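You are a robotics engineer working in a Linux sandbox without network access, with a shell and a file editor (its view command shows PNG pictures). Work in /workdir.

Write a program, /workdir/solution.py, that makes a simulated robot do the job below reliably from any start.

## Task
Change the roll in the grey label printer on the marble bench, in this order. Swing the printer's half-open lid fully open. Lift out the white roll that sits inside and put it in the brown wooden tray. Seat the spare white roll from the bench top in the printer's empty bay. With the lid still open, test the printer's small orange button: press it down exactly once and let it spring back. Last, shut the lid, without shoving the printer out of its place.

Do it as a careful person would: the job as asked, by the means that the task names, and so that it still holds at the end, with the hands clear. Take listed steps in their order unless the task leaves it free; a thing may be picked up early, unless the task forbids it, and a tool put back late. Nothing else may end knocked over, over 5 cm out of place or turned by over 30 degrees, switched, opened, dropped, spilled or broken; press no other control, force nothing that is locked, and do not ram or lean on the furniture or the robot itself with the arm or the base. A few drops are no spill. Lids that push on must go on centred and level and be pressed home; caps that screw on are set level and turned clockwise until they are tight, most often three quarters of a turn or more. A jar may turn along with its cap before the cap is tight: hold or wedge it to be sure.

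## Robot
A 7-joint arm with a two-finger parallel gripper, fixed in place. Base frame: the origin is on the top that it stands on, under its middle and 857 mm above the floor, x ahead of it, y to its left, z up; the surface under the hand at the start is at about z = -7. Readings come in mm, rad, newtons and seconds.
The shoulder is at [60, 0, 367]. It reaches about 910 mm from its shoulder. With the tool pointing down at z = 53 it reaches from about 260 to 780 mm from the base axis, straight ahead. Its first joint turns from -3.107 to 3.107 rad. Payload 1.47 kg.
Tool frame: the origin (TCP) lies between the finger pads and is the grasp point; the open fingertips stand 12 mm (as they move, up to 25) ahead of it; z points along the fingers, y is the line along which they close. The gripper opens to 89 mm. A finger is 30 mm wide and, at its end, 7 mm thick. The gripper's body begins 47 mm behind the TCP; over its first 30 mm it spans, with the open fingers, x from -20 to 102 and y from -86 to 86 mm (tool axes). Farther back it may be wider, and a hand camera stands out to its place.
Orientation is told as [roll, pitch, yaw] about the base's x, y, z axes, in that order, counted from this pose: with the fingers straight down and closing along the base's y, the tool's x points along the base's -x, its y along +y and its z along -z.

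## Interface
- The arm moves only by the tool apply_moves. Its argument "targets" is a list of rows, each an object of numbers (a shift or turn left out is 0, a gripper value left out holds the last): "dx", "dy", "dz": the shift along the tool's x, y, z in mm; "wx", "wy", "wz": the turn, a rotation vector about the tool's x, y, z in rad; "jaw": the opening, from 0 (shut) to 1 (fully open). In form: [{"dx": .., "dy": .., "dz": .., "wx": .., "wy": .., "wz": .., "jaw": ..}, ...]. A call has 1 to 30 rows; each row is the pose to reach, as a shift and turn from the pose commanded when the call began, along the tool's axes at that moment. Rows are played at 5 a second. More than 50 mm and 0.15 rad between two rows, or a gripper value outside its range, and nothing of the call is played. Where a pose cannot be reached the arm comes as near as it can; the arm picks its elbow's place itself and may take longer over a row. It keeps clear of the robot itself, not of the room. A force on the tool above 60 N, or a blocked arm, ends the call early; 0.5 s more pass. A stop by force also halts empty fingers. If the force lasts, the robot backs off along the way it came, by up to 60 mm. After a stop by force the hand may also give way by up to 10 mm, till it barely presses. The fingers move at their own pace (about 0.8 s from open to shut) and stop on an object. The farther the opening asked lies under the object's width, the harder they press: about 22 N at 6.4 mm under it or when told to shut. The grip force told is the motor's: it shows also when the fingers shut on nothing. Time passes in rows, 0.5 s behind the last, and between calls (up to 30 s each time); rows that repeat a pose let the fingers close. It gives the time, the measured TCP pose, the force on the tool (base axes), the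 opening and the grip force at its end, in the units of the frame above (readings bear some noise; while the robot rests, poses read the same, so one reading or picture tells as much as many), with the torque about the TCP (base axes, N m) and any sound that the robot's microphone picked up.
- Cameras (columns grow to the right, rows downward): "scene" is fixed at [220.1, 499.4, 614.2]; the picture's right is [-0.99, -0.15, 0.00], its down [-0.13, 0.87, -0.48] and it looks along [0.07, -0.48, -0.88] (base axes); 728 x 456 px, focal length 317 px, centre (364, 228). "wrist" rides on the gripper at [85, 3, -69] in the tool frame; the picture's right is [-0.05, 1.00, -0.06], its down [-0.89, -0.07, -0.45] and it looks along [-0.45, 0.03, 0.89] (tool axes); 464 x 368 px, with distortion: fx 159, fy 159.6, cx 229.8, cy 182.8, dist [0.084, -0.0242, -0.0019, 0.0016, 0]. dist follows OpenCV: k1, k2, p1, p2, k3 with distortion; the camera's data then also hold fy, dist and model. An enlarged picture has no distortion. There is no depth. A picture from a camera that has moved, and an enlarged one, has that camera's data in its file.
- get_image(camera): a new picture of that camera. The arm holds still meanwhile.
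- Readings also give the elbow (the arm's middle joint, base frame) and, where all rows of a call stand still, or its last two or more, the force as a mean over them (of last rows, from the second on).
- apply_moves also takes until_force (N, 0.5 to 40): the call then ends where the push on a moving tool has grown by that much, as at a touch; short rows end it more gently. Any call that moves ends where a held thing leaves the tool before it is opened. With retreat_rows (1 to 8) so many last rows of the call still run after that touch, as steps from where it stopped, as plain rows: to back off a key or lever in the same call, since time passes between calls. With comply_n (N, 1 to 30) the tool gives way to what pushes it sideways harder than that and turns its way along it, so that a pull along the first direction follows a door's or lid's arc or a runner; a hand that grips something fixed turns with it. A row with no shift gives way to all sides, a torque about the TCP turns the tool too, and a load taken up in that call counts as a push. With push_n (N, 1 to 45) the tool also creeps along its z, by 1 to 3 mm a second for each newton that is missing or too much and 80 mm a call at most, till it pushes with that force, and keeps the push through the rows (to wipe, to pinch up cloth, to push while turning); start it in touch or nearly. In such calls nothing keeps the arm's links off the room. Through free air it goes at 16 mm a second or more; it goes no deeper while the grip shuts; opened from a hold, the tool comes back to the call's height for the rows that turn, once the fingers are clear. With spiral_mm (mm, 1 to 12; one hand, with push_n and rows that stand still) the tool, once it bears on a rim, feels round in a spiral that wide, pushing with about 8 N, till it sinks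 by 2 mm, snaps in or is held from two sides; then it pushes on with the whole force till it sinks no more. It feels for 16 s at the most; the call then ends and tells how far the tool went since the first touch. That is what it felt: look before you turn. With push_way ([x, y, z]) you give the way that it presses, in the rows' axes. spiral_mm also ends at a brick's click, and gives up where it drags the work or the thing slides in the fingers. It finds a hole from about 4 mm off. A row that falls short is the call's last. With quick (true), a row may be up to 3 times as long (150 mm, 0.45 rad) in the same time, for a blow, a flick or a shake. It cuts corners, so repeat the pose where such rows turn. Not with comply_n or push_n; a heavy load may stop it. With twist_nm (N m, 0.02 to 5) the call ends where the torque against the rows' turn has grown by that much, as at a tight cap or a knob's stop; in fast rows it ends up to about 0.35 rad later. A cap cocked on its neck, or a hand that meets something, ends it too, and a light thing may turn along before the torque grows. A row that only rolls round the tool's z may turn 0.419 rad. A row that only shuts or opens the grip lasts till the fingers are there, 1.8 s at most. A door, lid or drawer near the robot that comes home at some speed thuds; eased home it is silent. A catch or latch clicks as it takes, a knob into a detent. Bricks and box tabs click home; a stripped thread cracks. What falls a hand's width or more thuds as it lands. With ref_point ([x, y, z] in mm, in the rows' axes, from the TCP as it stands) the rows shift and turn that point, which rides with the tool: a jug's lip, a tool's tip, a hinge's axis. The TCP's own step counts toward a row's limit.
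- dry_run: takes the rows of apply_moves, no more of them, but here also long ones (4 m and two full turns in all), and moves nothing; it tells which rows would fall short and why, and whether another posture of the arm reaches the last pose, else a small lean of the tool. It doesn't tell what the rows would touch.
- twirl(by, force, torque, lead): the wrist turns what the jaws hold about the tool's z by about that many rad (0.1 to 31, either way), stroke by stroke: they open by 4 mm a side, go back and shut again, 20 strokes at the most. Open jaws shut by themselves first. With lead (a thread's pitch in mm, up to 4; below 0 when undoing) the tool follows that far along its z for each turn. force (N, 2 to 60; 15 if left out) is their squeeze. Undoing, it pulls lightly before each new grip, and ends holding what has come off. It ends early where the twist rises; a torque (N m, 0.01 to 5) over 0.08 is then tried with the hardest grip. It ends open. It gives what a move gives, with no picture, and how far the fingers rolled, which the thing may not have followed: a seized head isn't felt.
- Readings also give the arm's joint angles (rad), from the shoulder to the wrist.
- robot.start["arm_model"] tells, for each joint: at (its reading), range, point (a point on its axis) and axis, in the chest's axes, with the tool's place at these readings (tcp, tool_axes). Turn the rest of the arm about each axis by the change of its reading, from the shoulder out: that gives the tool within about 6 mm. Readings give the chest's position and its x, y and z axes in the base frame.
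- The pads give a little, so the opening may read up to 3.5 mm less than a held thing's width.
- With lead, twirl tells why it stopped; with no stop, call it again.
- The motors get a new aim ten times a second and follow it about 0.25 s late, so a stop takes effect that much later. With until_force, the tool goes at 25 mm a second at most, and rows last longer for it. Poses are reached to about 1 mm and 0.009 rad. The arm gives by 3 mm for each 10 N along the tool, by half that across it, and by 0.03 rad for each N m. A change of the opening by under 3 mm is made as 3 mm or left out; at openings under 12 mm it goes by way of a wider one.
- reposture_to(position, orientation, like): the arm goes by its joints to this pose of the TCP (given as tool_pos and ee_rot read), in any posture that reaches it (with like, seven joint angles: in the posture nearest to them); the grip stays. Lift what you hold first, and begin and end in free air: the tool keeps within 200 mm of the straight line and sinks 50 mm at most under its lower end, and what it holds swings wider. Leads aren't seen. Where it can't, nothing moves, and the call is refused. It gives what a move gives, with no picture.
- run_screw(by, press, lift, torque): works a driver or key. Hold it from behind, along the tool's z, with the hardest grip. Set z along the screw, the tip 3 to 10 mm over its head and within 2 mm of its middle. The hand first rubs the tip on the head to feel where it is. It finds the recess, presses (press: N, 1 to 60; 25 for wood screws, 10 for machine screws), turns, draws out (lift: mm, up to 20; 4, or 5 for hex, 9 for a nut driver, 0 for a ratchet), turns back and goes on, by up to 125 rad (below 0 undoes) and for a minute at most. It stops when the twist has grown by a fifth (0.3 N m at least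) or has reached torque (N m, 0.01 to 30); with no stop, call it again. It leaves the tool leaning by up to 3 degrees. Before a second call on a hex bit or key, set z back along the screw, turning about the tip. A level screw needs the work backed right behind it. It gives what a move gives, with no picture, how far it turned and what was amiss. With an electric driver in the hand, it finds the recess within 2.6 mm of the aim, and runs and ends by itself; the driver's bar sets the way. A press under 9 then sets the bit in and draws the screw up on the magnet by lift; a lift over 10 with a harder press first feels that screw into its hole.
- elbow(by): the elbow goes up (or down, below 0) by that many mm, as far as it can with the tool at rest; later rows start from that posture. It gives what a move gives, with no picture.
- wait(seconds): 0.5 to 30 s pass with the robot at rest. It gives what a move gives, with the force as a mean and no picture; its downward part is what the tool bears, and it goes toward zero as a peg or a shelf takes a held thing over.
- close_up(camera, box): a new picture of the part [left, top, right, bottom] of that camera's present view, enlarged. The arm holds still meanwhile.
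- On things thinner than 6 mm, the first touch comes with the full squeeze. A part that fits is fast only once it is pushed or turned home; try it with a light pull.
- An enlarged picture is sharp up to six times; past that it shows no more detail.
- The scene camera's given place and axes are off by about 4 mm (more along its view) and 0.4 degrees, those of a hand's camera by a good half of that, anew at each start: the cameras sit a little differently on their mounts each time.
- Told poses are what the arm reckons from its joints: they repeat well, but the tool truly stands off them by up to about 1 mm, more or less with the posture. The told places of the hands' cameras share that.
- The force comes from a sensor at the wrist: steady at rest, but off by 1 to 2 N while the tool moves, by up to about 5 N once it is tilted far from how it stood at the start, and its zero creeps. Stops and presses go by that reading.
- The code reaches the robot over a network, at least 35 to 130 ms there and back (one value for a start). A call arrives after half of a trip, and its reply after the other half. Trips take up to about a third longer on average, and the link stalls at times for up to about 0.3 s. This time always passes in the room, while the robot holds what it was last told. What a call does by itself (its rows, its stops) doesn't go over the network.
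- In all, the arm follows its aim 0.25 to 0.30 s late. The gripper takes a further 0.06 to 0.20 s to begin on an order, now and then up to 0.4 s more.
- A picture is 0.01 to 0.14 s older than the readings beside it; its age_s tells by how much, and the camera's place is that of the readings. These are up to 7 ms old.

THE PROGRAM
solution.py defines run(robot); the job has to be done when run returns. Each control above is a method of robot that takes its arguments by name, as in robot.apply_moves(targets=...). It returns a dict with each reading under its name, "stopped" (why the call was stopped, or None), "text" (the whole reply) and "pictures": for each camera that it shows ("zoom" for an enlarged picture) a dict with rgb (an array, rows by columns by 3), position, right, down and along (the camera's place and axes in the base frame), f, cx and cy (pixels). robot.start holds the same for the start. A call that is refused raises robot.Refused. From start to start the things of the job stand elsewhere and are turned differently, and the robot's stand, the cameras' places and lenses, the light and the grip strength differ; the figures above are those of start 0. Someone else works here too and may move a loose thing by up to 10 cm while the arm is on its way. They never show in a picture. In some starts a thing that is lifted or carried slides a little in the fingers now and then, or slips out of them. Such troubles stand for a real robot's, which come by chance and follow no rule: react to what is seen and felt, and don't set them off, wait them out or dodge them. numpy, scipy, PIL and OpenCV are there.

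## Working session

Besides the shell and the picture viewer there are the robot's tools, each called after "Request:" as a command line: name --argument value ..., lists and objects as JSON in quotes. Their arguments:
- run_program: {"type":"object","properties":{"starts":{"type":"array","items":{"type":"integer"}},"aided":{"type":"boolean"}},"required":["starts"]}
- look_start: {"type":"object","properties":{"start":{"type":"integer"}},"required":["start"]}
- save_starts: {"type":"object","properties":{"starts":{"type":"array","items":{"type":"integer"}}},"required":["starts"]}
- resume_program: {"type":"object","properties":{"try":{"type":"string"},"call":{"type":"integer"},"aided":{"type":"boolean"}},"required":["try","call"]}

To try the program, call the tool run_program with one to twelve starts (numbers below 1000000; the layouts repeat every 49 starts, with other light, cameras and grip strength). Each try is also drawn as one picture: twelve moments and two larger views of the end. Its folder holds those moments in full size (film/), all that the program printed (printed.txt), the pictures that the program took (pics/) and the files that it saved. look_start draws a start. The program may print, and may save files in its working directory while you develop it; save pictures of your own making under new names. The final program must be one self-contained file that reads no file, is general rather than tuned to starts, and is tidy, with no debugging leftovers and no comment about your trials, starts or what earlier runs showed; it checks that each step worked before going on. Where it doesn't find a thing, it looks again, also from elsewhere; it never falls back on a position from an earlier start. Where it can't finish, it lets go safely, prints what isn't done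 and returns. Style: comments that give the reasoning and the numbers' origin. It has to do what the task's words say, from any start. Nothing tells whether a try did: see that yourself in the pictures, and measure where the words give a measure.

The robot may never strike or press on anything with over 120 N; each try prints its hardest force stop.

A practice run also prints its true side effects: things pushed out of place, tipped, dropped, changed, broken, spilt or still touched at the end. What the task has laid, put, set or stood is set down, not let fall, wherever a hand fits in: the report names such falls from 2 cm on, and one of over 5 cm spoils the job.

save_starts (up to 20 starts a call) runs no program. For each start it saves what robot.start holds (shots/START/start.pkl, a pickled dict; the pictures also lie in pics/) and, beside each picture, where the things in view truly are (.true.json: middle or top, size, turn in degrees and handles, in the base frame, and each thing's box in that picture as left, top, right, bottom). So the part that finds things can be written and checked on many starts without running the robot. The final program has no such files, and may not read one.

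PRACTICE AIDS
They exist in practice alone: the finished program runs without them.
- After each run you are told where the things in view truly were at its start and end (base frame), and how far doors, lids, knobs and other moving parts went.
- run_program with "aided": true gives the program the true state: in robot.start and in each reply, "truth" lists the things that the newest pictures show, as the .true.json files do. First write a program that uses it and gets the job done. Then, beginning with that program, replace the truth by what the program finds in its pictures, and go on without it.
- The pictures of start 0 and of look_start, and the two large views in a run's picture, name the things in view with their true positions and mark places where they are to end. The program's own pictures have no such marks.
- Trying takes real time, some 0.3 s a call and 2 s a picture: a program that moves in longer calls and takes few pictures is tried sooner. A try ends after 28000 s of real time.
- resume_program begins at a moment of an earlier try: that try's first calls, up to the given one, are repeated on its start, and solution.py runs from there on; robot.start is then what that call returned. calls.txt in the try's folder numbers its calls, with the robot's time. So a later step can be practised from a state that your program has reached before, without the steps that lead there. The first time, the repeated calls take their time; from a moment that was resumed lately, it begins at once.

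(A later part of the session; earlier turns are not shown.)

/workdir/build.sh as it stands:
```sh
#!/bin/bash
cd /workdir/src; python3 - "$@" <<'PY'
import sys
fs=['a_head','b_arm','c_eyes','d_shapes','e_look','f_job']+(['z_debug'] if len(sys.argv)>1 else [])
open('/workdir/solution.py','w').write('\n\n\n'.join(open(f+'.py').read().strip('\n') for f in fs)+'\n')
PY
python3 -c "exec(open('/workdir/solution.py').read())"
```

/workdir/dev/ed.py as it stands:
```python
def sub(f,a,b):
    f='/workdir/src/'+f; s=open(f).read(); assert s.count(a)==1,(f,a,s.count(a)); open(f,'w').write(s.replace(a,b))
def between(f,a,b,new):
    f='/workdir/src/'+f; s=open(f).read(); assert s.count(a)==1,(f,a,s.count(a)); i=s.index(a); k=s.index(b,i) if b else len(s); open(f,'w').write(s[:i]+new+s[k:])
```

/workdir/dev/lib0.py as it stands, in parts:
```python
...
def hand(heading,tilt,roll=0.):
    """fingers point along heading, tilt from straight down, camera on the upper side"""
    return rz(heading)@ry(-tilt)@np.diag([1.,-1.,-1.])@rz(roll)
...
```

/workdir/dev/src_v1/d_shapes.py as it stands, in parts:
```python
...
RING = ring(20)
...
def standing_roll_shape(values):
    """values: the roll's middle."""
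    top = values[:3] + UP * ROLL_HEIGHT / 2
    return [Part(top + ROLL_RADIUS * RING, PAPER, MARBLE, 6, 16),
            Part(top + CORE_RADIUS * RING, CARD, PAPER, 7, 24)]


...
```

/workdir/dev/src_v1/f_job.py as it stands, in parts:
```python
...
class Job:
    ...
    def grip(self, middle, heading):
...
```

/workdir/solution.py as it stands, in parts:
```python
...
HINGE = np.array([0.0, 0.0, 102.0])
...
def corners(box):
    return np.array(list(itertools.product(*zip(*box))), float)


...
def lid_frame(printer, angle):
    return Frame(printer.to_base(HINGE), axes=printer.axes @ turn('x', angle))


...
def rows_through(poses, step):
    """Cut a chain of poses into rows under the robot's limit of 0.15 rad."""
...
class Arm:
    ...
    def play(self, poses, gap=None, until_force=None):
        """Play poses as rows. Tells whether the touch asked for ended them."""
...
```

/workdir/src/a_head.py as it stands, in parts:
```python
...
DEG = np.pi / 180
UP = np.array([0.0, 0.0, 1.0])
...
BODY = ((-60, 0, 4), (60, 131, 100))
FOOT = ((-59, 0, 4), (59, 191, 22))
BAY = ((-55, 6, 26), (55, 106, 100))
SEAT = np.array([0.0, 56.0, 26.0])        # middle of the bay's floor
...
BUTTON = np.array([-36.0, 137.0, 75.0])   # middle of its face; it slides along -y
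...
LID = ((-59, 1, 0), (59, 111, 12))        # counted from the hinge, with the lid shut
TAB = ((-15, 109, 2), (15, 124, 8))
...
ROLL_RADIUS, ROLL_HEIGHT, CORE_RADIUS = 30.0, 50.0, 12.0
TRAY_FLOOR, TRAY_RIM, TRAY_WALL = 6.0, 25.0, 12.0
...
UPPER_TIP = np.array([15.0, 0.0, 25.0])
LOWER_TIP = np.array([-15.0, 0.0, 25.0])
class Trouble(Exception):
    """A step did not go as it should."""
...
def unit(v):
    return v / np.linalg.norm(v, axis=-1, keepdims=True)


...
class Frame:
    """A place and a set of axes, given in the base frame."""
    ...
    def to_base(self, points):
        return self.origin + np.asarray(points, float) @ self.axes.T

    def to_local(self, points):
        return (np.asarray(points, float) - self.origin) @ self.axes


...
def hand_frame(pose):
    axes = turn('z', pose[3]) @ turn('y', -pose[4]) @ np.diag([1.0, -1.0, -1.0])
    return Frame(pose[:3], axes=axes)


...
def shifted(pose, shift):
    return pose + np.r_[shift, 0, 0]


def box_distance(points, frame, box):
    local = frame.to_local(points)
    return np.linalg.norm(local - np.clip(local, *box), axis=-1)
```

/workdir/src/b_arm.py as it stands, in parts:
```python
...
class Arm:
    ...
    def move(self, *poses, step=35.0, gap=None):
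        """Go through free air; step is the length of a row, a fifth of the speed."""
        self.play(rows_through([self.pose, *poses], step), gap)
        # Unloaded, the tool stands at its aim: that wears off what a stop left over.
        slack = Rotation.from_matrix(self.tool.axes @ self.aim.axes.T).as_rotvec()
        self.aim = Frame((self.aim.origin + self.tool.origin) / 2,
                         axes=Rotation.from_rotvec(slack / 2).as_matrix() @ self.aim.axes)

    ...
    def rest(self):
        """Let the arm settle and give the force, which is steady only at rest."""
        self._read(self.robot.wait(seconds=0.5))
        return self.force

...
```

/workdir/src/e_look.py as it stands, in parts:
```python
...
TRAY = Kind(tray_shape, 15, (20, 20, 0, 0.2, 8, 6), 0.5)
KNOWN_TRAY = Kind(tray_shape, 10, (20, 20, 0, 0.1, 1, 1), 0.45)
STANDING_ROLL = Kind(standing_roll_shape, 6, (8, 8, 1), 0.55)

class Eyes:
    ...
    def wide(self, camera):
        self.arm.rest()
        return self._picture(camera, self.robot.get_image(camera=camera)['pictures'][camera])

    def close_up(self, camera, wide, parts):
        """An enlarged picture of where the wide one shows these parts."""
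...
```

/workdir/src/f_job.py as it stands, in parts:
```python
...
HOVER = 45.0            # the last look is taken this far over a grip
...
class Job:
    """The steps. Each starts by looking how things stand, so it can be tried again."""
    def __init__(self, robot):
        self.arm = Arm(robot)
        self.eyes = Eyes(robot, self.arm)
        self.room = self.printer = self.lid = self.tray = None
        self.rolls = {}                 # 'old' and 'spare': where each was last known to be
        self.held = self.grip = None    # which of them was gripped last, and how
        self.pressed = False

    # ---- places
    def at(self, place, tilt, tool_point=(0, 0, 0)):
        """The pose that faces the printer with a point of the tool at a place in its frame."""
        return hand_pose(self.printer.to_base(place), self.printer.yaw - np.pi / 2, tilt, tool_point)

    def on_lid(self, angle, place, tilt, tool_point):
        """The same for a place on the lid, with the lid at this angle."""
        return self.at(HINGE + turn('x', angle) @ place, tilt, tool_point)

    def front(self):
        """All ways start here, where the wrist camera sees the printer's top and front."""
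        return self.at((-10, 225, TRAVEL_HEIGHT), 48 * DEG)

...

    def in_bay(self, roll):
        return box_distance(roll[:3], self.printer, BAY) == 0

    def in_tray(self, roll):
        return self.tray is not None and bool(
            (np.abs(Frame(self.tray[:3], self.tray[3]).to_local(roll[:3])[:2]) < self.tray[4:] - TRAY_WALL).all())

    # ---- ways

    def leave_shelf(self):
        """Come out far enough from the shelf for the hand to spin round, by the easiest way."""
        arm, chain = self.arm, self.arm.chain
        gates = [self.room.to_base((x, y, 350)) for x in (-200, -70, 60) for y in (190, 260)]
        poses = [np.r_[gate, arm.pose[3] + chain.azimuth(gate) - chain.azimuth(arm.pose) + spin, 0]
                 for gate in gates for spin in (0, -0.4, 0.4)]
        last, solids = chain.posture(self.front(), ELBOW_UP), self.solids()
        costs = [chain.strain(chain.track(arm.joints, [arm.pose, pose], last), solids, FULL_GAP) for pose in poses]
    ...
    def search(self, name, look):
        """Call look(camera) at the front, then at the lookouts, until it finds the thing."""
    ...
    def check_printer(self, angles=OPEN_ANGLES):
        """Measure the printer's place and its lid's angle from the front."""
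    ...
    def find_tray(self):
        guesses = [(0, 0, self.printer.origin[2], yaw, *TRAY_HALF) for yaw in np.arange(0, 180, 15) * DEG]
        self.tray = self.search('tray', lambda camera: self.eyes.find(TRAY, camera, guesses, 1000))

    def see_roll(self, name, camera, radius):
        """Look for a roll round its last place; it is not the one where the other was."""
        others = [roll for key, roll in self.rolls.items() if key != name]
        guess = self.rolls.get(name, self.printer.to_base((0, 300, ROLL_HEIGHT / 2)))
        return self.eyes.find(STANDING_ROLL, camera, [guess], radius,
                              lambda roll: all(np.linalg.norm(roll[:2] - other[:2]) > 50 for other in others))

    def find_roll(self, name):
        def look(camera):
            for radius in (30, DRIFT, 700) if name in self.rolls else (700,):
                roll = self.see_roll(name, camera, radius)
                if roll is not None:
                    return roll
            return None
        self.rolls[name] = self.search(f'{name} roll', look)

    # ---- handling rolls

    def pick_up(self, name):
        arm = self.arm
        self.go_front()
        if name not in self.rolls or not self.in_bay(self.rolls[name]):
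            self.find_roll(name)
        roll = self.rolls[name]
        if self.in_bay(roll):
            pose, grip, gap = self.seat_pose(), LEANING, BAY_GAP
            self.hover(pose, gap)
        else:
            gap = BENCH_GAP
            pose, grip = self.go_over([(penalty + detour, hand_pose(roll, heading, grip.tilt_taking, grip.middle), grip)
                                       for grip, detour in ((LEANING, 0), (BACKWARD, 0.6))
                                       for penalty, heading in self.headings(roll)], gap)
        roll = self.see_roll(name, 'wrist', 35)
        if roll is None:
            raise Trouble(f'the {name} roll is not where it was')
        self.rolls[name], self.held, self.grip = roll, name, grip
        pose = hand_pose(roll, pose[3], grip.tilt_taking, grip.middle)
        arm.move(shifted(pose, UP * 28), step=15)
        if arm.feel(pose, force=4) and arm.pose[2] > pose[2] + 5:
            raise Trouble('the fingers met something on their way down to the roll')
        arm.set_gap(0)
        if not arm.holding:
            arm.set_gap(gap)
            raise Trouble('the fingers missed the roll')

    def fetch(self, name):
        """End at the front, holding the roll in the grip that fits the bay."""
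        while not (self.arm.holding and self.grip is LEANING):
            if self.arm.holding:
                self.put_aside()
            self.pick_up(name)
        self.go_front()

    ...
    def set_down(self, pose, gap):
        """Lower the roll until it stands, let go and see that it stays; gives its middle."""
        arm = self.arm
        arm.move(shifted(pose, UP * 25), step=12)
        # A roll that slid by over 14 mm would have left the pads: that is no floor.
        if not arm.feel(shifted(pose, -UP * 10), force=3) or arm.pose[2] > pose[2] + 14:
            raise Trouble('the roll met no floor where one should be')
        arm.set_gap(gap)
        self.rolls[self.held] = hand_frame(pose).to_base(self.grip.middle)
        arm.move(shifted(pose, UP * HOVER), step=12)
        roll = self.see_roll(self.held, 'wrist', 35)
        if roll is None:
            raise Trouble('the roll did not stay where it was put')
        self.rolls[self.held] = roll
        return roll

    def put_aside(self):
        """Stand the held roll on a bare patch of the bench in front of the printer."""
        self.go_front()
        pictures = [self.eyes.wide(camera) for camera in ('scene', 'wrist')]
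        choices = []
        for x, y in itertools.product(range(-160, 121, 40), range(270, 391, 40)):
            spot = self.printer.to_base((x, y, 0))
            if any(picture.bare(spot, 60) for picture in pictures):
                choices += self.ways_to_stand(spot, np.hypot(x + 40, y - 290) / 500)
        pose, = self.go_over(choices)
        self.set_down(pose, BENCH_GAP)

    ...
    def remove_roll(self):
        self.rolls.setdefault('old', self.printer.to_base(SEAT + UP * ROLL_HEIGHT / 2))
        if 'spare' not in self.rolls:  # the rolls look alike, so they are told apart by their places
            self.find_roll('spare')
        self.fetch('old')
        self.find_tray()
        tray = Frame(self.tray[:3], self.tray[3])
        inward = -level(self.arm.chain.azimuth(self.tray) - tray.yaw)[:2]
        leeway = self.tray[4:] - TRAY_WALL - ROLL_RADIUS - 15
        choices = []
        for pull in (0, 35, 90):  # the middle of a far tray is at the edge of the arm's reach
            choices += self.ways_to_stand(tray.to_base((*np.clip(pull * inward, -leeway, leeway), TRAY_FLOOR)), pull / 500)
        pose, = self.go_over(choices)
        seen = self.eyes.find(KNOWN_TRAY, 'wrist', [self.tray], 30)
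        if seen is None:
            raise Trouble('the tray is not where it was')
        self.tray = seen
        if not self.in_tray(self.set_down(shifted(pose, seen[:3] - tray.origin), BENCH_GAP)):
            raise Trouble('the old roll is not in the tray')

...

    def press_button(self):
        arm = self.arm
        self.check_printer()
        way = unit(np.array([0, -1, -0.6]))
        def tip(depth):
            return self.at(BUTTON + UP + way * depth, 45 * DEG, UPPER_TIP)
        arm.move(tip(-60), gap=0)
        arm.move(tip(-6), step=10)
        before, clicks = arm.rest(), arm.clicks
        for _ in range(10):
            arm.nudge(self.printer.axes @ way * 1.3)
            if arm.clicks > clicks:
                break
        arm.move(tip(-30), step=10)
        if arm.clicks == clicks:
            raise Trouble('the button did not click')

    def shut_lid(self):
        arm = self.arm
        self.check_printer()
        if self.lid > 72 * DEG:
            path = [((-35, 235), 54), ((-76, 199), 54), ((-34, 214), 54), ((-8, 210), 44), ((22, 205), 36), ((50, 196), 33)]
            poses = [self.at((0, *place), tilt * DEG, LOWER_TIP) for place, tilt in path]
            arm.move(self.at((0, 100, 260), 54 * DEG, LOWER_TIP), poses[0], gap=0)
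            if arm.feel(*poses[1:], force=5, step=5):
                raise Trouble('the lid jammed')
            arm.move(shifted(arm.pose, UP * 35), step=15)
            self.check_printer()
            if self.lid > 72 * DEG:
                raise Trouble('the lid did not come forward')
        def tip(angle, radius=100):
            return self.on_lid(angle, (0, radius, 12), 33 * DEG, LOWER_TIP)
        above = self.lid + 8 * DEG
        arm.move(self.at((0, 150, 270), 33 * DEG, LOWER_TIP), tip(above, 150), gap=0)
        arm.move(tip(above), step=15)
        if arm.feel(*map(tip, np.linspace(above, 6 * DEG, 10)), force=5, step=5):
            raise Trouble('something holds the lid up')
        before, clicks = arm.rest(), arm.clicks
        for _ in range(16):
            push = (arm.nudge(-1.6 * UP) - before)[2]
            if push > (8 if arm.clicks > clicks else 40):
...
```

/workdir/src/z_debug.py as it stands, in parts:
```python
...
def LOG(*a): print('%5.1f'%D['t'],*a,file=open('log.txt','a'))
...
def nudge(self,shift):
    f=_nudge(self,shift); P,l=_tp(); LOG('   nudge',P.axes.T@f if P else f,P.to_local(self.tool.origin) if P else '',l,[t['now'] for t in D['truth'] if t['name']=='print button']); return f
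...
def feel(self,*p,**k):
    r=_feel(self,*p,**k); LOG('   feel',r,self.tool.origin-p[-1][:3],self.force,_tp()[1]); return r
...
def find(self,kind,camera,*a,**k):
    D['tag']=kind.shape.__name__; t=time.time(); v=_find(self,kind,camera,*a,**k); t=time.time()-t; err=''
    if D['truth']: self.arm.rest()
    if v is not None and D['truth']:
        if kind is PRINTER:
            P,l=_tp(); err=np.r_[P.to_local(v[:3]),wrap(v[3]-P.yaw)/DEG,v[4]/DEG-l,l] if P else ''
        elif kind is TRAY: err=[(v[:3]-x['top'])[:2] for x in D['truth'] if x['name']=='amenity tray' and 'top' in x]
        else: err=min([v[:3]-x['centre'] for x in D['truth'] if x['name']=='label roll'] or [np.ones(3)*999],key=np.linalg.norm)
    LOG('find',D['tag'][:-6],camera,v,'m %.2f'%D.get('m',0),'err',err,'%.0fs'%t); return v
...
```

```bash
cd /workdir/dev; python3 - <<'E'
from ed import *
f='f_job.py'
sub('d_shapes.py',"Part(top + ROLL_RADIUS * RING, PAPER","Part(top + (ROLL_RADIUS - 0.5) * RING, PAPER")
sub('e_look.py',"6, (8, 8, 1), 0.55)","6, (8, 8, 2), 0.55)")
sub(f,"        self.held = self.grip = None    # which of them was gripped last, and how","        self.held = self.grip = None    # which of them was picked up, and how")
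sub(f,"    # ---- ways\n",'''    def floor(self, place):
        """The point under a place that a roll would rest on."""
        x, y, _ = self.printer.to_local(place[:3])
        heights = [top for box, top in ((BAY, SEAT[2]), (BODY, BODY[1][2]), (FOOT, FOOT[1][2]))
                   if box_distance((x, y, box[0][2]), Frame(), box) == 0]
        return self.printer.to_base((x, y, heights[0] if heights else TRAY_FLOOR * self.in_tray(place)))

    # ---- ways
''')
between(f,"    def see_roll(self","    # ---- handling rolls",'''    def see_roll(self, name, camera, radius):
        """Look for a roll round its last place, on the bench and on the printer."""
        def plausible(roll):
            apart = all(np.linalg.norm(roll[:2] - other[:2]) > 50 for key, other in self.rolls.items() if key != name)
            return apart and abs(roll[2] - self.floor(roll)[2] - ROLL_HEIGHT / 2) < 13

        x, y = self.rolls.get(name, self.front())[:2]
        guesses = [(x, y, self.printer.origin[2] + height + ROLL_HEIGHT / 2) for height in (0, SEAT[2], BODY[1][2])]
        return self.eyes.find(STANDING_ROLL, camera, guesses, radius, plausible)

    def find_roll(self, name):
        def look(camera):
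            for radius in (DRIFT, 700) if name in self.rolls else (700,):
                roll = self.see_roll(name, camera, radius)
                if roll is not None:
                    return roll
            return None
        self.rolls[name] = self.search(f'{name} roll', look)

''')
between(f,"    def pick_up(self, name):","        if self.in_bay(roll):",'''    def pick_up(self, name):
        arm = self.arm
        self.find_roll(name)
        roll = self.rolls[name]
''')
sub(f,"        self.rolls[name], self.held, self.grip = roll, name, grip\n","        self.rolls[name] = roll\n")
sub(f,"""            raise Trouble('the fingers missed the roll')
""","""            raise Trouble('the fingers missed the roll')
        self.held, self.grip = name, grip
""")
sub(f,"    def fetch(self, name):",'''    def note_loss(self):
        """If the roll has slipped out, it is to be looked for under the hand."""
        if self.held and not self.arm.holding:
            self.rolls[self.held] = self.floor(self.arm.tool.origin) + UP * ROLL_HEIGHT / 2
            self.held = None

    def fetch(self, name):''')
between(f,"        self.rolls[self.held] = hand_frame(pose)","    def put_aside",'''        name, self.held = self.held, None
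        self.rolls[name] = hand_frame(pose).to_base(self.grip.middle)
        arm.move(shifted(pose, UP * HOVER), step=12)
        roll = self.see_roll(name, 'wrist', 35)
        if roll is None:
            raise Trouble('the roll did not stay where it was put')
        self.rolls[name] = roll
        return roll

''')
sub(f,"""        self.fetch('old')
        self.find_tray()
""","""        self.find_tray()
        self.fetch('old')
""")
between(f,"    def press_button(self):",None,'''    def press_button(self):
        """Push the button in with the shut fingertips, a millimetre at a time, until it clicks."""
        arm = self.arm
        if self.clicks_before is None or arm.clicks == self.clicks_before:
            self.check_printer()
            # The printer slides at about 2 N. Rubbing downward on the button holds it to the bench.
            way = unit(np.array([0, -1, -0.6]))
            arm.move(self.at(BUTTON + UP - 60 * way, 45 * DEG, UPPER_TIP), gap=0)
            arm.move(self.at(BUTTON + UP - 5 * way, 45 * DEG, UPPER_TIP), step=10)
            way, before, self.clicks_before = self.printer.axes @ way, arm.rest(), arm.clicks
            for _ in range(12):
                clicked = arm.clicks > self.clicks_before  # one step more takes it to its end
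                if (before - arm.nudge(1.3 * way)) @ way > 15 or clicked:
                    break
            arm.move(shifted(arm.pose, -30 * way), step=10)
        if arm.clicks == self.clicks_before:
            raise Trouble('the button did not click')

    def draw_lid_forward(self):
        """Reach over the lid's tab and draw it forward with the fingers' underside.

        The fingers slide off the tab as they go, so that friction helps and doesn't jam it.
        """
        arm, poses = self.arm, []
        for left in np.linspace(1, 0, 9):
            angle = 55 * DEG + left * (self.lid - 51 * DEG)
            tilt = np.interp(angle / DEG, (55, 95), (33, 54)) * DEG  # steeper, the wrist would meet the shelf
            poses.append(self.on_lid(angle, (0, *TAB[1][1:]), tilt, LOWER_TIP - (0, 0, 10 + 30 * left ** 2)))
        arm.move(self.at((0, 100, 260), poses[0][4], LOWER_TIP), shifted(poses[0], -65 * hand_frame(poses[0]).axes[:, 2]), gap=0)
        if arm.feel(*poses, force=5, step=5):
            raise Trouble('the lid jammed')
        arm.move(shifted(arm.pose, UP * 35), step=15)

    def shut_lid(self):
        arm, tilt = self.arm, 33 * DEG
        self.check_printer()
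        if self.lid > 72 * DEG:
            self.draw_lid_forward()
            self.check_printer()
            if self.lid > 72 * DEG:
                raise Trouble('the lid did not come forward')
        angles = np.linspace(self.lid + 8 * DEG, 5 * DEG, 10)
        poses = [self.on_lid(angle, (0, 100, LID[1][2]), tilt, LOWER_TIP) for angle in angles]
        arm.move(self.at((0, 150, 270), tilt, LOWER_TIP), self.on_lid(angles[0], (0, 150, LID[1][2]), tilt, LOWER_TIP), gap=0)
        arm.move(poses[0], step=15)
        if arm.feel(*poses, force=5, step=5):
            raise Trouble('something holds the lid up')
        before, clicks = arm.rest(), arm.clicks
        for _ in range(16):
            clicked = arm.clicks > clicks
            if (arm.nudge(-1.6 * UP) - before)[2] > 44 or clicked:
                break
        self.check_printer([0.0])
        if arm.clicks == clicks:
            raise Trouble('the lid did not latch')


def run(robot):
    job = Job(robot)
    for step, n in ((job.find_printer, 1), (job.open_lid, 1), (job.remove_roll, 4), (job.seat_spare, 4), (job.press_button, 1), (job.shut_lid, 2)):
        for attempt in range(n):
            try:
                step()
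                break
            except (Trouble, robot.Refused) as trouble:
                print('TROUBLE', step.__name__, trouble); LOG('TROUBLE', trouble, job.printer.to_local(job.arm.tool.origin))
                job.note_loss()
                if 'in sight' in str(trouble): return
        else:
            return
''')
sub(f,"        self.pressed = False\n","        self.clicks_before = None       # the count of clicks as the finger came to the button\n")
sub('z_debug.py',"elif kind is TRAY:","elif kind.shape is tray_shape:")
E
cd ..; bash build.sh debug
```

```text
(no output)
```

Request:
run_program --starts '[22,34,27,16,6,8]' --aided true

```text
start 22: the program ran to its end; ended at 240 s after 213 calls; force stops 0; side effects: none; picture: runs/013_start22/film.png
truly, at the start (base frame, mm): label printer lid middle [609.0, 104.0, 134.0], turned to 38.4 degrees (shut 0.0, open 105.0); label roll middle [598.0, 115.0, 43.0], turned -133.0 degrees; amenity tray top [456.0, 426.0, -2.0], turned 118.0 degrees; label roll middle [362.0, 55.0, 17.0], turned 66.0 degrees; label printer bay top [598.0, 115.0, 18.0], turned -133.0 degrees; print button middle [516.0, 142.0, 67.0], slid to -0.0 (shut 0.0, open 3.0); toothpaste tube middle [526.0, -151.0, 528.0], turned -132.0 degrees; toothpaste tube middle [570.0, -102.0, 528.0], turned -153.0 degrees; hand cream tube middle [427.0, -252.0, 528.0], turned -137.0 degrees; toothpaste tube middle [567.0, -191.0, 528.0], turned -131.0 degrees; toothpaste tube middle [618.0, -143.0, 528.0], turned -145.0 degrees; hand cream tube middle [426.0, -343.0, 528.0], turned -148.0 degrees; hand cream tube middle [333.0, -351.0, 528.0], turned -149.0 degrees; hand cream tube middle [380.0, -394.0, 528.0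], turned -120.0 degrees; sun cream tube middle [289.0, -402.0, 528.0], turned -134.0 degrees; sun cream tube middle [332.0, -442.0, 528.0], turned -150.0 degrees
truly, at the end (base frame, mm): label printer lid middle [597.0, 115.0, 100.0], turned to -0.0 degrees (shut 0.0, open 105.0); label roll middle [455.0, 429.0, 23.0], turned -103.0 degrees; print button middle [516.0, 142.0, 67.0], slid to -0.0 (shut 0.0, open 3.0); label printer middle [569.0, 142.0, 42.0], turned -133.0 degrees; amenity tray middle [456.0, 426.0, 5.0], turned 118.0 degrees; mini shampoo bottle middle [354.0, -69.0, 35.0], turned -157.0 degrees; label printer cord middle [721.0, 22.0, 38.0]; toothbrush charger middle [810.0, 182.0, 22.0], turned -133.0 degrees; label printer plug middle [784.0, -49.0, 162.0], turned -133.0 degrees; wrapped jasmine soap middle [246.0, -75.0, 1.0], turned -67.0 degrees; steriliser box start button middle [838.0, 369.0, 26.0], slid to -0.0 (shut 0.0, open 3.0); toothbrush charger plug middle [895.0, 67.0, 162.0], turned -133.0 degrees
truly, parts that move: label printer lid turns from 0 (shut) to 105 (open) degrees: 38.4 at the start, -0 to 105 on the way, -0 at the end; print button slides from 0 (shut) to 3 (open) mm: -0 at the start, -0 to 3 on the way, -0 at the end; steriliser box start button slides from 0 (shut) to 3 (open) mm: -0 at the start, -0 to -0 on the way, -0 at the end; battery charger contact cover turns from 0 (shut) to 105 (open) degrees: -0 at the start, -0 to -0 on the way, -0 at the end; battery tester test button slides from 0 (shut) to 3 (open) mm: -0 at the start, -0 to -0 on the way, -0 at the end
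TROUBLE seat_spare stopped in row 5: the held thing left the tool; the commanded pose is now the measured one

start 34: the program ran to its end; ended at 217 s after 189 calls; force stops 0; side effects: none; picture: runs/013_start34/film.png
truly, at the start (base frame, mm): label printer lid middle [173.0, -525.0, 143.0], turned to 52.3 degrees (shut 0.0, open 105.0); label roll middle [189.0, -505.0, 43.0], turned 141.0 degrees; amenity tray top [747.0, -438.0, -1.0], turned -41.0 degrees; label roll middle [218.0, -58.0, 17.0], turned -91.0 degrees; label printer bay top [189.0, -505.0, 18.0], turned 141.0 degrees; print button middle [210.0, -422.0, 67.0], slid to -0.0 (shut 0.0, open 3.0); toothpaste tube middle [-29.0, -496.0, 532.0], turned 122.0 degrees; label printer middle [214.0, -474.0, 42.0], turned 141.0 degrees; toothpaste tube middle [-81.0, -456.0, 532.0], turned 142.0 degrees; toothpaste tube middle [-66.0, -547.0, 532.0], turned 130.0 degrees
truly, at the end (base frame, mm): label printer lid middle [194.0, -501.0, 101.0], turned to -0.0 degrees (shut 0.0, open 105.0); label roll middle [749.0, -439.0, 24.0], turned -142.0 degrees; amenity tray top [747.0, -438.0, -1.0], turned -41.0 degrees; print button middle [215.0, -418.0, 67.0], slid to -0.0 (shut 0.0, open 3.0); label printer middle [218.0, -470.0, 42.0], turned 141.0 degrees; label printer cord middle [109.0, -633.0, 41.0]; toothbrush charger middle [274.0, -711.0, 23.0], turned 141.0 degrees; wrapped jasmine soap middle [-12.0, -173.0, 1.0], turned 128.0 degrees; mini shampoo bottle middle [-72.0, -272.0, 33.0], turned 87.0 degrees; spares drawer middle [307.0, -181.0, -187.0], slid to 0.0 (shut 0.0, open 336.0); label printer plug middle [42.0, -705.0, 162.0], turned 141.0 degrees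; steriliser box start button middle [463.0, -723.0, 27.0], slid to -0.0 (shut 0.0, open 3.0); comb middle [517.0, -681.0, -5.0], turned 142.0 degrees
truly, parts that move: label printer lid turns from 0 (shut) to 105 (open) degrees: 52.3 at the start, -0 to 105 on the way, -0 at the end; print button slides from 0 (shut) to 3 (open) mm: -0 at the start, -0 to 2.4 on the way, -0 at the end; spares drawer slides from 0 (shut) to 336 (open) mm: 0 at the start, 0 to 0 on the way, 0 at the end; steriliser box start button slides from 0 (shut) to 3 (open) mm: -0 at the start, -0 to -0 on the way, -0 at the end; steriliser box lid turns from 0 (shut) to 105 (open) degrees: -0 at the start, -0 to -0 on the way, -0 at the end; battery drawer slides from 0 (shut) to 336 (open) mm: 0 at the start, 0 to 0 on the way, 0 at the end; travel drawer slides from 0 (shut) to 336 (open) mm: 0 at the start, 0 to 0 on the way, 0 at the end

start 27: the program ran to its end; ended at 250 s after 227 calls; force stops 0; side effects: none; picture: runs/013_start27/film.png
truly, at the start (base frame, mm): label printer lid middle [612.0, 24.0, 141.0], turned to 45.0 degrees (shut 0.0, open 105.0); label roll middle [598.0, 39.0, 45.0], turned -135.0 degrees; amenity tray top [446.0, 460.0, 1.0], turned 68.0 degrees; label roll middle [455.0, 17.0, 19.0], turned 72.0 degrees; print button middle [517.0, 69.0, 69.0], slid to -0.0 (shut 0.0, open 3.0); amenity tray middle [446.0, 460.0, 7.0], turned 68.0 degrees
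truly, at the end (base frame, mm): label printer lid middle [599.0, 40.0, 103.0], turned to -0.0 degrees (shut 0.0, open 105.0); label roll middle [441.0, 454.0, 26.0], turned -95.0 degrees; amenity tray top [446.0, 460.0, 1.0], turned 68.0 degrees; print button middle [519.0, 69.0, 69.0], slid to -0.0 (shut 0.0, open 3.0); label printer middle [572.0, 67.0, 44.0], turned -135.0 degrees; label printer cord middle [719.0, -58.0, 41.0]; amenity tray middle [446.0, 460.0, 7.0], turned 68.0 degrees; wrapped jasmine soap middle [297.0, -125.0, 3.0], turned -87.0 degrees; toothbrush charger middle [813.0, 99.0, 25.0], turned -135.0 degrees; label printer plug middle [779.0, -131.0, 164.0], turned -135.0 degrees; mini shampoo bottle middle [308.0, -212.0, 39.0], turned -173.0 degrees; steriliser box start button middle [846.0, 285.0, 29.0], slid to -0.0 (shut 0.0, open 3.0); toothbrush middle [789.0, 407.0, 2.0], turned -133.0 degrees; toothbrush charger plug middle [893.0, -19.0, 164.0], turned -135.0 degrees
truly, parts that move: label printer lid turns from 0 (shut) to 105 (open) degrees: 45 at the start, -0 to 105 on the way, -0 at the end; print button slides from 0 (shut) to 3 (open) mm: -0 at the start, -0 to 3 on the way, -0 at the end; spares drawer slides from 0 (shut) to 336 (open) mm: 0 at the start, 0 to 0 on the way, 0 at the end; steriliser box start button slides from 0 (shut) to 3 (open) mm: -0 at the start, -0 to -0 on the way, -0 at the end; steriliser box lid turns from 0 (shut) to 105 (open) degrees: -0 at the start, -0 to -0 on the way, -0 at the end; battery charger contact cover turns from 0 (shut) to 105 (open) degrees: -0 at the start, -0 to -0 on the way, -0 at the end
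TROUBLE seat_spare the spare roll is not where it was

start 16: the program ran to its end; ended at 121 s after 125 calls; force stops 0; side effects: labeller is still touched; picture: runs/013_start16/film.png
truly, at the start (base frame, mm): label printer lid middle [584.0, 51.0, 139.0], turned to 38.2 degrees (shut 0.0, open 105.0); label roll middle [575.0, 62.0, 48.0], turned -141.0 degrees; amenity tray top [594.0, 555.0, 3.0], turned -76.0 degrees; label roll middle [217.0, 197.0, 22.0], turned -2.0 degrees; print button middle [498.0, 101.0, 72.0], slid to -0.0 (shut 0.0, open 3.0)
truly, at the end (base frame, mm): label printer lid middle [623.0, 2.0, 153.0], turned to 105.0 degrees (shut 0.0, open 105.0); label roll middle [569.0, 59.0, 48.0], turned -141.0 degrees; amenity tray top [594.0, 555.0, 3.0], turned -76.0 degrees; label roll middle [217.0, 197.0, 22.0], turned -2.0 degrees; label printer bay top [575.0, 62.0, 23.0], turned -141.0 degrees; label printer middle [550.0, 93.0, 47.0], turned -141.0 degrees; label printer cord middle [684.0, -46.0, 44.0]; toothbrush charger middle [795.0, 100.0, 27.0], turned -141.0 degrees; label printer plug middle [738.0, -125.0, 167.0], turned -141.0 degrees; toothbrush charger cord middle [856.0, 9.0, 34.0]; toothbrush charger plug middle [863.0, -25.0, 167.0], turned -141.0 degrees; mini shampoo bottle middle [308.0, -122.0, 37.0], turned -138.0 degrees; comb middle [844.0, 360.0, -1.0], turned -142.0 degrees; steriliser box plug middle [987.0, 75.0, 167.0], turned -141.0 degrees; wrapped jasmine soap middle [178.0, -67.0, 7.0], turned -105.0 degrees; steriliser box cord middle [980.0, 114.0, 33.0]
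truly, parts that move: label printer lid turns from 0 (shut) to 105 (open) degrees: 38.2 at the start, 38.2 to 105 on the way, 105 at the end; print button slides from 0 (shut) to 3 (open) mm: -0 at the start, -0 to -0 on the way, -0 at the end; spares drawer slides from 0 (shut) to 336 (open) mm: 0 at the start, 0 to 0 on the way, 0 at the end; steriliser box start button slides from 0 (shut) to 3 (open) mm: -0 at the start, -0 to -0 on the way, -0 at the end; steriliser box lid turns from 0 (shut) to 105 (open) degrees: -0 at the start, -0 to -0 on the way, -0 at the end
TROUBLE remove_roll stopped in row 5: the held thing left the tool; the commanded pose is now the measured one
TROUBLE remove_roll the fingers met something on their way down to the roll
TROUBLE remove_roll the fingers met something on their way down to the roll
TROUBLE remove_roll the fingers met something on their way down to the roll

start 6: the program ran to its end; ended at 212 s after 188 calls; force stops 0; side effects: none; picture: runs/013_start6/film.png
truly, at the start (base frame, mm): label printer lid middle [627.0, 128.0, 144.0], turned to 52.7 degrees (shut 0.0, open 105.0); label roll middle [607.0, 145.0, 44.0], turned -131.0 degrees; amenity tray top [476.0, 549.0, 0.0], turned 163.0 degrees; label roll middle [252.0, 108.0, 18.0], turned 29.0 degrees; print button middle [524.0, 169.0, 68.0], slid to -0.0 (shut 0.0, open 3.0); hand cream tube middle [454.0, -228.0, 528.0], turned -134.0 degrees; toothpaste tube middle [501.0, -178.0, 528.0], turned -118.0 degrees; toothpaste tube middle [548.0, -123.0, 528.0], turned -130.0 degrees; hand cream tube middle [502.0, -268.0, 528.0], turned -113.0 degrees; toothpaste tube middle [549.0, -215.0, 528.0], turned -130.0 degrees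; hand cream tube middle [364.0, -332.0, 528.0], turned -147.0 degrees; hand cream tube middle [456.0, -320.0, 528.0], turned -145.0 degrees; toothpaste tube middle [590.0, -162.0, 528.0], turned -128.0 degrees; toothpaste tube middle [590.0, -72.0, 528.0], turned -150.0 degrees; sun cream tube middle [323.0, -386.0, 528.0], turned -132.0 degrees; toothpaste tube middle [639.0, -111.0, 528.0], turned -142.0 degrees
truly, at the end (base frame, mm): label printer lid middle [606.0, 146.0, 101.0], turned to -0.0 degrees (shut 0.0, open 105.0); label roll middle [473.0, 551.0, 25.0], turned -97.0 degrees; amenity tray top [476.0, 549.0, 0.0], turned 163.0 degrees; print button middle [524.0, 169.0, 68.0], slid to -0.0 (shut 0.0, open 3.0); label printer middle [577.0, 171.0, 43.0], turned -131.0 degrees; wrapped jasmine soap middle [315.0, -5.0, 2.0], turned 11.0 degrees; amenity tray middle [476.0, 549.0, 7.0], turned 163.0 degrees; label printer cord middle [734.0, 59.0, 40.0]; toothbrush charger middle [816.0, 222.0, 24.0], turned -131.0 degrees; mini shampoo bottle middle [373.0, -98.0, 33.0], turned -108.0 degrees; label printer plug middle [801.0, -9.0, 163.0], turned -131.0 degrees; spares drawer middle [288.0, 275.0, -186.0], slid to 0.0 (shut 0.0, open 336.0); steriliser box start button middle [835.0, 411.0, 27.0], slid to -0.0 (shut 0.0, open 3.0); toothbrush charger plug middle [906.0, 112.0, 163.0], turned -131.0 degrees
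truly, parts that move: label printer lid turns from 0 (shut) to 105 (open) degrees: 52.7 at the start, -0 to 105 on the way, -0 at the end; print button slides from 0 (shut) to 3 (open) mm: -0 at the start, -0 to 2.6 on the way, -0 at the end; spares drawer slides from 0 (shut) to 336 (open) mm: 0 at the start, 0 to 0 on the way, 0 at the end; steriliser box start button slides from 0 (shut) to 3 (open) mm: -0 at the start, -0 to -0 on the way, -0 at the end; battery drawer slides from 0 (shut) to 336 (open) mm: 0 at the start, 0 to 0 on the way, 0 at the end; battery charger contact cover turns from 0 (shut) to 105 (open) degrees: -0 at the start, -0 to -0 on the way, -0 at the end

start 8: the program ran to its end; ended at 265 s after 228 calls; force stops 0; side effects: none; picture: runs/013_start8/film.png
truly, at the start (base frame, mm): label printer lid middle [588.0, 22.0, 148.0], turned to 53.1 degrees (shut 0.0, open 105.0); label roll middle [571.0, 42.0, 48.0], turned -139.0 degrees; amenity tray top [590.0, 513.0, 2.0], turned -160.0 degrees; label roll middle [345.0, 34.0, 22.0], turned 131.0 degrees; print button middle [492.0, 77.0, 72.0], slid to -0.0 (shut 0.0, open 3.0); toothpaste tube middle [523.0, -171.0, 537.0], turned -158.0 degrees; toothpaste tube middle [474.0, -215.0, 537.0], turned -138.0 degrees; toothpaste tube middle [566.0, -216.0, 537.0], turned -151.0 degrees; toothpaste tube middle [510.0, -260.0, 537.0], turned -136.0 degrees; mini lotion bottle middle [794.0, 71.0, 519.0], turned -163.0 degrees; label printer plug middle [741.0, -139.0, 167.0], turned -139.0 degrees; label printer middle [545.0, 72.0, 47.0], turned -139.0 degrees; mini lotion bottle middle [841.0, 17.0, 519.0], turned -142.0 degrees; label printer cord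 middle [684.0, -62.0, 43.0]; mini lotion bottle middle [840.0, 107.0, 519.0], turned -138.0 degrees; toothbrush charger plug middle [862.0, -34.0, 167.0], turned -139.0 degrees
truly, at the end (base frame, mm): label printer lid middle [571.0, 43.0, 105.0], turned to -0.0 degrees (shut 0.0, open 105.0); label roll middle [587.0, 511.0, 27.0], turned -103.0 degrees; print button middle [493.0, 77.0, 72.0], slid to -0.0 (shut 0.0, open 3.0); label printer middle [545.0, 72.0, 47.0], turned -139.0 degrees; label printer cord middle [685.0, -62.0, 43.0]; toothbrush charger middle [789.0, 88.0, 27.0], turned -139.0 degrees; wrapped jasmine soap middle [204.0, -74.0, 5.0], turned -145.0 degrees; label printer plug middle [741.0, -139.0, 167.0], turned -139.0 degrees; spares drawer middle [274.0, 216.0, -183.0], slid to 0.0 (shut 0.0, open 336.0); amenity tray middle [590.0, 513.0, 9.0], turned -160.0 degrees; steriliser box start button middle [835.0, 272.0, 31.0], slid to -0.0 (shut 0.0, open 3.0); mini shampoo bottle middle [242.0, -190.0, 39.0], turned -130.0 degrees; toothbrush charger plug middle [862.0, -34.0, 167.0], turned -139.0 degrees
truly, parts that move: label printer lid turns from 0 (shut) to 105 (open) degrees: 53.1 at the start, 0 to 105 on the way, -0 at the end; print button slides from 0 (shut) to 3 (open) mm: -0 at the start, -0 to 3 on the way, -0 at the end; spares drawer slides from 0 (shut) to 336 (open) mm: 0 at the start, 0 to 0 on the way, 0 at the end; steriliser box start button slides from 0 (shut) to 3 (open) mm: -0 at the start, -0 to -0 on the way, -0 at the end; steriliser box lid turns from 0 (shut) to 105 (open) degrees: -0 at the start, -0 to -0 on the way, -0 at the end; battery drawer slides from 0 (shut) to 336 (open) mm: 0 at the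 start, 0 to 0 on the way, 0 at the end; battery charger contact cover turns from 0 (shut) to 105 (open) degrees: -0 at the start, -0 to -0 on the way, -0 at the end
TROUBLE seat_spare the fingers missed the roll
TROUBLE seat_spare stopped in row 6: the held thing left the tool; the commanded pose is now the measured one
```

```bash
cd /workdir; for r in 22 16 8; do echo == $r; grep -B7 -A5 TROUBLE runs/013_start$r/log.txt | grep -v -E "STEP|>> ..stopped|find tray"| cut -c1-140 | head -26; done; for r in 34 6 27; do echo == $r;  sed -n '/STEP press/,/STEP shut/p' runs/013_start$r/log.txt | tail -n +5| cut -c1-100; done
```

```text
== 22
101.5 find standing_roll scene [372.5  55.9  15.8] m 0.96 err [10.5  0.9 -1.2] 2s
108.3 find standing_roll wrist [361.3  54.2  14.8] m 0.83 err [-0.7 -0.8 -2.2] 3s
111.3    feel False [-0.1 -0.4  0.1] [0.  0.2 0.1] 105.0
113.2    tr held [-13.  -0.  28.] 0; gap 59.2
114.8    tr roll [362.  58.  17.] 0; gap 0.0
114.8 TROUBLE stopped in row 5: the held thing left the tool; the commanded pose is now the measured one [-203.6  191.3  149.7]
121.2 find standing_roll scene [373.1  58.6  15.8] m 0.96 err [11.1  0.6 -1.2] 3s
128.1 find standing_roll wrist [361.9  57.   15. ] m 0.82 err [-0.1 -1.  -2. ] 2s
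131.1    feel False [ 0.9  0.5 -0.3] [0.  0.4 0.3] 105.0
132.8    tr held [-13.   0.  28.] 0; gap 59.2
== 16
 55.6 find standing_roll scene [573.6  67.   46.9] m 0.93 err [-1.4  5.  -1.1] 3s
 61.0 find standing_roll wrist [575.4  61.9  46.8] m 0.96 err [ 0.4 -0.1 -1.2] 2s
 64.0    feel False [0.2 0.1 0.4] [-1.2  1.1  1.1] 105.0
 65.7    tr held [-14.   0.  29.] 0; gap 60.1
 67.0    tr roll [569.  60.  48.] 0; gap 27.7
 67.0 TROUBLE stopped in row 5: the held thing left the tool; the commanded pose is now the measured one [ -1.2  60.8 156.8]
 77.6 find standing_roll scene [568.   64.5  47.1] m 0.90 err [-1.   4.5 -0.9] 2s
 82.9 find standing_roll wrist [569.9  59.2  46.6] m 0.94 err [ 0.9 -0.8 -1.4] 2s
 84.9    feel True [-0.6  0.  28.8] [-1.7  1.6  2. ] 105.0
 84.9 TROUBLE the fingers met something on their way down to the roll [ -7.4  62.2 110.9]
 95.9 find standing_roll scene [568.1  64.4  47. ] m 0.90 err [-0.9  5.4 -1. ] 2s
101.2 find standing_roll wrist [570.   59.2  46.9] m 0.93 err [ 1.   0.2 -1.1] 2s
103.2    feel True [-0.5  0.2 28.5] [-1.4  1.7  2. ] 105.0
103.2 TROUBLE the fingers met something on their way down to the roll [ -7.1  62.2 110.8]
114.0 find standing_roll scene [567.9  64.7  47.4] m 0.90 err [-1.1  5.7 -0.6] 2s
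119.3 find standing_roll wrist [569.9  59.3  46.5] m 0.96 err [ 0.9  0.3 -1.5] 2s
121.3    feel True [-0.1 -0.3 28.6] [-1.8  0.7  2.5] 105.0
121.3 TROUBLE the fingers met something on their way down to the roll [ -7.1  61.7 110.6]
== 8
 90.1    tr roll [587. 511.  27.] 0; gap 78.1
 94.0 find standing_roll wrist [587.5 510.6  27. ] m 0.90 err [ 0.5 -0.4  0. ] 2s
101.9 find standing_roll scene [343.1  35.4  21.4] m 0.95 err [-1.9  1.4 -0.6] 3s
108.6 find standing_roll wrist [344.2  33.5  20.1] m 0.89 err [-0.8 -0.5 -1.9] 2s
109.7    tr roll [313.  79.  22.] 0; gap 78.1
111.7    feel False [-0.1  0.6  0.3] [-0.7  1.  -0.7] 105.0
115.8 TROUBLE the fingers missed the roll [-174.6  203.3   56.4]
124.4 find standing_roll scene [311.3  80.9  21.5] m 0.94 err [-1.7  1.9 -0.5] 3s
131.2 find standing_roll wrist [312.4  78.4  20.4] m 0.91 err [-0.6 -0.6 -1.6] 2s
134.3    feel False [ 0.3 -0.1  0.1] [-0.7  0.7 -0.3] 105.0
135.9    tr held [-14.  -1.  29.] 0; gap 60.0
137.8 TROUBLE stopped in row 6: the held thing left the tool; the commanded pose is now the measured one [-169.7  256.8  168.7]
143.8 find standing_roll scene [312.4  79.   22. ] m 0.94 err [-1.6  2.  -0. ] 3s
150.6 find standing_roll wrist [313.5  76.1  20.6] m 0.91 err [-0.5 -0.9 -1.4] 2s
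153.7    feel False [ 0.6  0.5 -0.1] [-0.6  0.2  0. ] 105.0
155.3    tr held [-14.  -0.  29.] 0; gap 59.7
== 34
147.3    nudge [-1.3 -0.   0.4] [-34.8 166.7  83.3] 105.0 [-0.0]
149.2    nudge [-1.3  0.1  0.5] [-34.9 164.9  82.5] 105.0 [-0.0]
151.1    nudge [-1.2  0.6  0.5] [-34.9 163.8  82.3] 105.0 [1.3]
151.9    >> ['heard: click']
153.0    nudge [-1.2  0.7  0.6] [-34.8 162.5  81.4] 105.0 [2.4]
153.8    tr roll [ 188. -508.   43.] 0; gap 0.0
154.9    nudge [-1.7  0.5  0.6] [-35.  163.8  80.2] 105.0 [1.5]
156.2 STEP shut_lid 
== 6
142.9    nudge [ 0.8  0.4 -0.1] [-35.3 165.4  83.3] 105.0 [-0.0]
144.8    nudge [ 0.5  0.3 -0.3] [-35.2 164.6  82.3] 105.0 [-0.0]
146.6    nudge [ 0.4  1.2 -0.2] [-35.7 163.4  81.4] 105.0 [1.2]
147.4    >> ['heard: click']
148.5    nudge [ 0.5  1.3 -0.2] [-35.7 162.6  81.4] 105.0 [1.9]
150.3    nudge [1.  1.6 0.3] [-35.4 162.1  80.5] 105.0 [2.5]
151.6 STEP shut_lid 
== 27
168.2    nudge [-0.7 -0.1  0. ] [-36.6 164.9  83.7] 105.0 [-0.0]
170.0    nudge [-0.8  0.4  0.2] [-36.8 163.8  82.4] 105.0 [0.1]
171.8    nudge [-0.4  0.8  0.2] [-36.7 162.6  81.5] 105.0 [1.2]
172.6    >> ['heard: click']
173.6    nudge [-0.2  1.1  0.2] [-37.  161.3  81.5] 105.0 [2.3]
175.4    nudge [-0.9  1.6  0.6] [-37.8 160.8  80.7] 105.0 [3.0]
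176.6 STEP shut_lid 
```

```bash
cd /workdir; sed -n '/STEP shut/,$p' runs/013_start34/log.txt | cut -c1-130; grep "find printer" runs/013_start34/log.txt | cut -c1-130 | head -5;  grep -B3 -A3 posture runs/013_start34/log.txt | cut -c1-130 | tail -12; grep -B4 -A8 TROUBLE runs/013_start27/log.txt | cut -c1-130
```

```text
156.2 STEP shut_lid 
162.8 find printer wrist [ 154.2 -551.5   -8.1    5.6    1.8] m 0.83 err [  1.2   0.3  -0.1   0.3  -0.9 105. ] 3s
170.2    tr roll [ 193. -501.   43.] 0; gap 0.0
175.2    feel False [-0.4 -0.   0.4] [-1.1  0.1  0.7] 56.0
182.7 find printer wrist [ 158.6 -544.    -8.     5.6    1. ] m 0.82 err [ 1.1 -0.4 -0.   0.2  0.1 56. ] 3s
192.7    feel False [-0.1 -0.1  0.3] [-1.   0.4  1.1] 4.7
195.7    nudge [-1.  -0.   0.9] [  1.1  98.9 150.9] 3.9 [-0.0]
197.6    nudge [-0.9  0.2  0.9] [  0.8  99.3 148.4] 2.7 [-0.0]
199.4    nudge [-1.5  0.2  2.9] [  1.1  99.1 147.9] 2.4 [-0.0]
201.4    nudge [-2.3  0.5  5.1] [  1.2  99.1 147.5] 2.2 [-0.0]
203.2    nudge [-2.8  0.7  8. ] [  1.2  99.8 147.4] 1.9 [-0.0]
205.2    nudge [-2.5  1.1 10.2] [  1.2  99.7 147. ] 1.8 [-0.0]
207.1    nudge [-2.8  1.2 11.2] [  1.4  99.8 146.1] 1.3 [-0.0]
207.9    >> ['heard: click']
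209.0    nudge [-3.   1.2 11.1] [  1.  100.7 144.1] 0.2 [-0.0]
210.9    nudge [-3.4  1.3 13. ] [  1.1 100.4 143.7] -0.0 [-0.0]
216.9 find printer wrist [ 158.6 -546.1   -8.2    5.6    0. ] m 0.87 err [ 1.1 -0.5 -0.2  0.2  0.8 -0. ] 2s
  6.2 find printer scene [ 153.6 -533.4  -13.6    5.6    0.9] m 0.75 err [-10.   11.9  -5.6  -0.6  -0.7  52.3] 9s
 14.6 find printer wrist [ 154.9 -549.8   -7.8    5.6    0.9] m 0.84 err [ 1.2 -0.   0.2  0.1  0.9 52.3] 3s
 36.5 find printer wrist [ 154.9 -549.6   -8.1    5.6    1.8] m 0.82 err [  1.    0.1  -0.1  -0.   -1.2 105. ] 3s
118.5 find printer wrist [ 154.7 -549.7   -8.1    5.6    1.8] m 0.83 err [  1.   -0.1  -0.1  -0.   -0.8 105. ] 3s
137.5 find printer wrist [ 154.9 -549.8   -8.1    5.6    1.8] m 0.82 err [  1.2  -0.1  -0.1  -0.   -1.  105. ] 3s
--
 84.3 find standing_roll wrist [ 749.6 -439.6   23.2] m 0.85 err [ 0.6 -0.6 -0.8] 2s
 84.3 STEP seat_spare 
 93.0 find standing_roll scene [219.6 -49.9  15.6] m 0.94 err [ 1.6  8.1 -1.4] 2s
 95.5    posture [-0.1  0.2 -0.6  2.4 -1.   0.9  2.4] [ 0.2  0.3 -0.9  2.4 -0.9  0.7  2.3]
102.1 find standing_roll wrist [217.6 -58.1  16.1] m 0.86 err [-0.4 -0.1 -0.9] 2s
105.1    feel False [0.5 0.8 0.4] [-0.6  0.3  0.9] 105.0
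107.2    tr held [-13.   0.  30.] 0; gap 59.1
114.0    posture [ 0.3  0.4 -1.   2.4 -0.9  0.7  2.3] [-0.2  0.2 -0.5  2.4 -1.   0.9  2.4]
118.5 find printer wrist [ 154.7 -549.7   -8.1    5.6    1.8] m 0.83 err [  1.   -0.1  -0.1  -0.   -0.8 105. ] 3s
125.0    feel True [ 0.4 -0.1  9.7] [-0.8  0.9  1. ] 105.0
130.9 find standing_roll wrist [ 189.2 -507.    42.3] m 0.91 err [ 0.2  0.  -0.7] 2s
104.4 find standing_roll scene [460.3  25.4  18.2] m 0.88 err [ 5.3  8.4 -0.8] 2s
110.6    tr roll [450.  22.  19.] 0; gap 78.0
111.6    tr roll [399.  69.  19.] 0; gap 78.0
112.7 find standing_roll wrist None m 0.09 err  2s
112.7 TROUBLE the spare roll is not where it was [-107.8  144.1   96.5]
112.7 STEP seat_spare 
121.0 find standing_roll scene [403.8  76.4  18.2] m 0.89 err [ 4.8  7.4 -0.8] 2s
127.1 find standing_roll wrist [398.1  67.2  18.2] m 0.89 err [-0.9 -1.8 -0.8] 2s
130.0    feel False [0.4 0.4 0. ] [ 0.  -0.4 -0.2] 105.0
131.6    tr held [-15.  -0.  29.] 0; gap 59.6
141.3 find printer wrist [636.6  -3.6  -6.3   0.8   1.8] m 0.81 err [ -2.1  -1.5  -0.3  -0.3  -0.7 105. ] 3s
142.9    tr held [-16.  -1.  34.] 0; gap 59.2
147.2    feel True [-0.7  0.2 15.7] [-0.2 -0.7 -1. ] 105.0
```

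```bash
cd /workdir; grep -n -E " 16[2-7]\.[0-9] s| 170\." runs/013_start34/calls.txt; cat > dev/hook_test.py <<'E'
np.set_printoptions(precision=1,suppress=True)
def run(robot):
    job=Job(robot); arm=job.arm; robot.get_image(camera='scene')
    T={}
    rd=arm._read
    def read(r):
        rd(r); l=[t for t in r['truth'] if t['name']=='label printer lid'][0]
        T['P']=Frame(np.array(l['pivot'])-HINGE,np.arctan2(l['axis'][1],l['axis'][0])); T['lid']=l['now']
    arm._read=read; arm.rest(); P0=T['P']
    job.printer=job.room=Frame(P0.to_base((1.2,.3,-.1)),P0.yaw); job.lid=104.1*DEG
    def feel(*poses,force,step):
        rows=rows_through([arm.pose,*poses],step); arm.play(rows[:12])
        for i,r in enumerate(rows[12:28]):
            arm.play([r]); f=arm.rest()
            tab=lid_frame(T['P'],T['lid']*DEG).to_base((0,124,8))
            print(i,P0.to_local(T['P'].origin),T['lid'],P0.axes.T@f,'tab in tool',arm.tool.to_local(tab))
            if i in (1,4,7): 
                w=job.eyes.wide('scene'); job.eyes.close_up('scene',w,[Part(tab+corners(((-30,-30,-30),(30,30,30))),0,0,0,0)])
        return False
    arm.feel=feel
    job.draw_lid_forward()
E
bash build.sh; cat dev/hook_test.py >> solution.py
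```

```text
148:148 162.8 s wait
149:149 165.2 s apply_moves
150:150 170.2 s apply_moves
```

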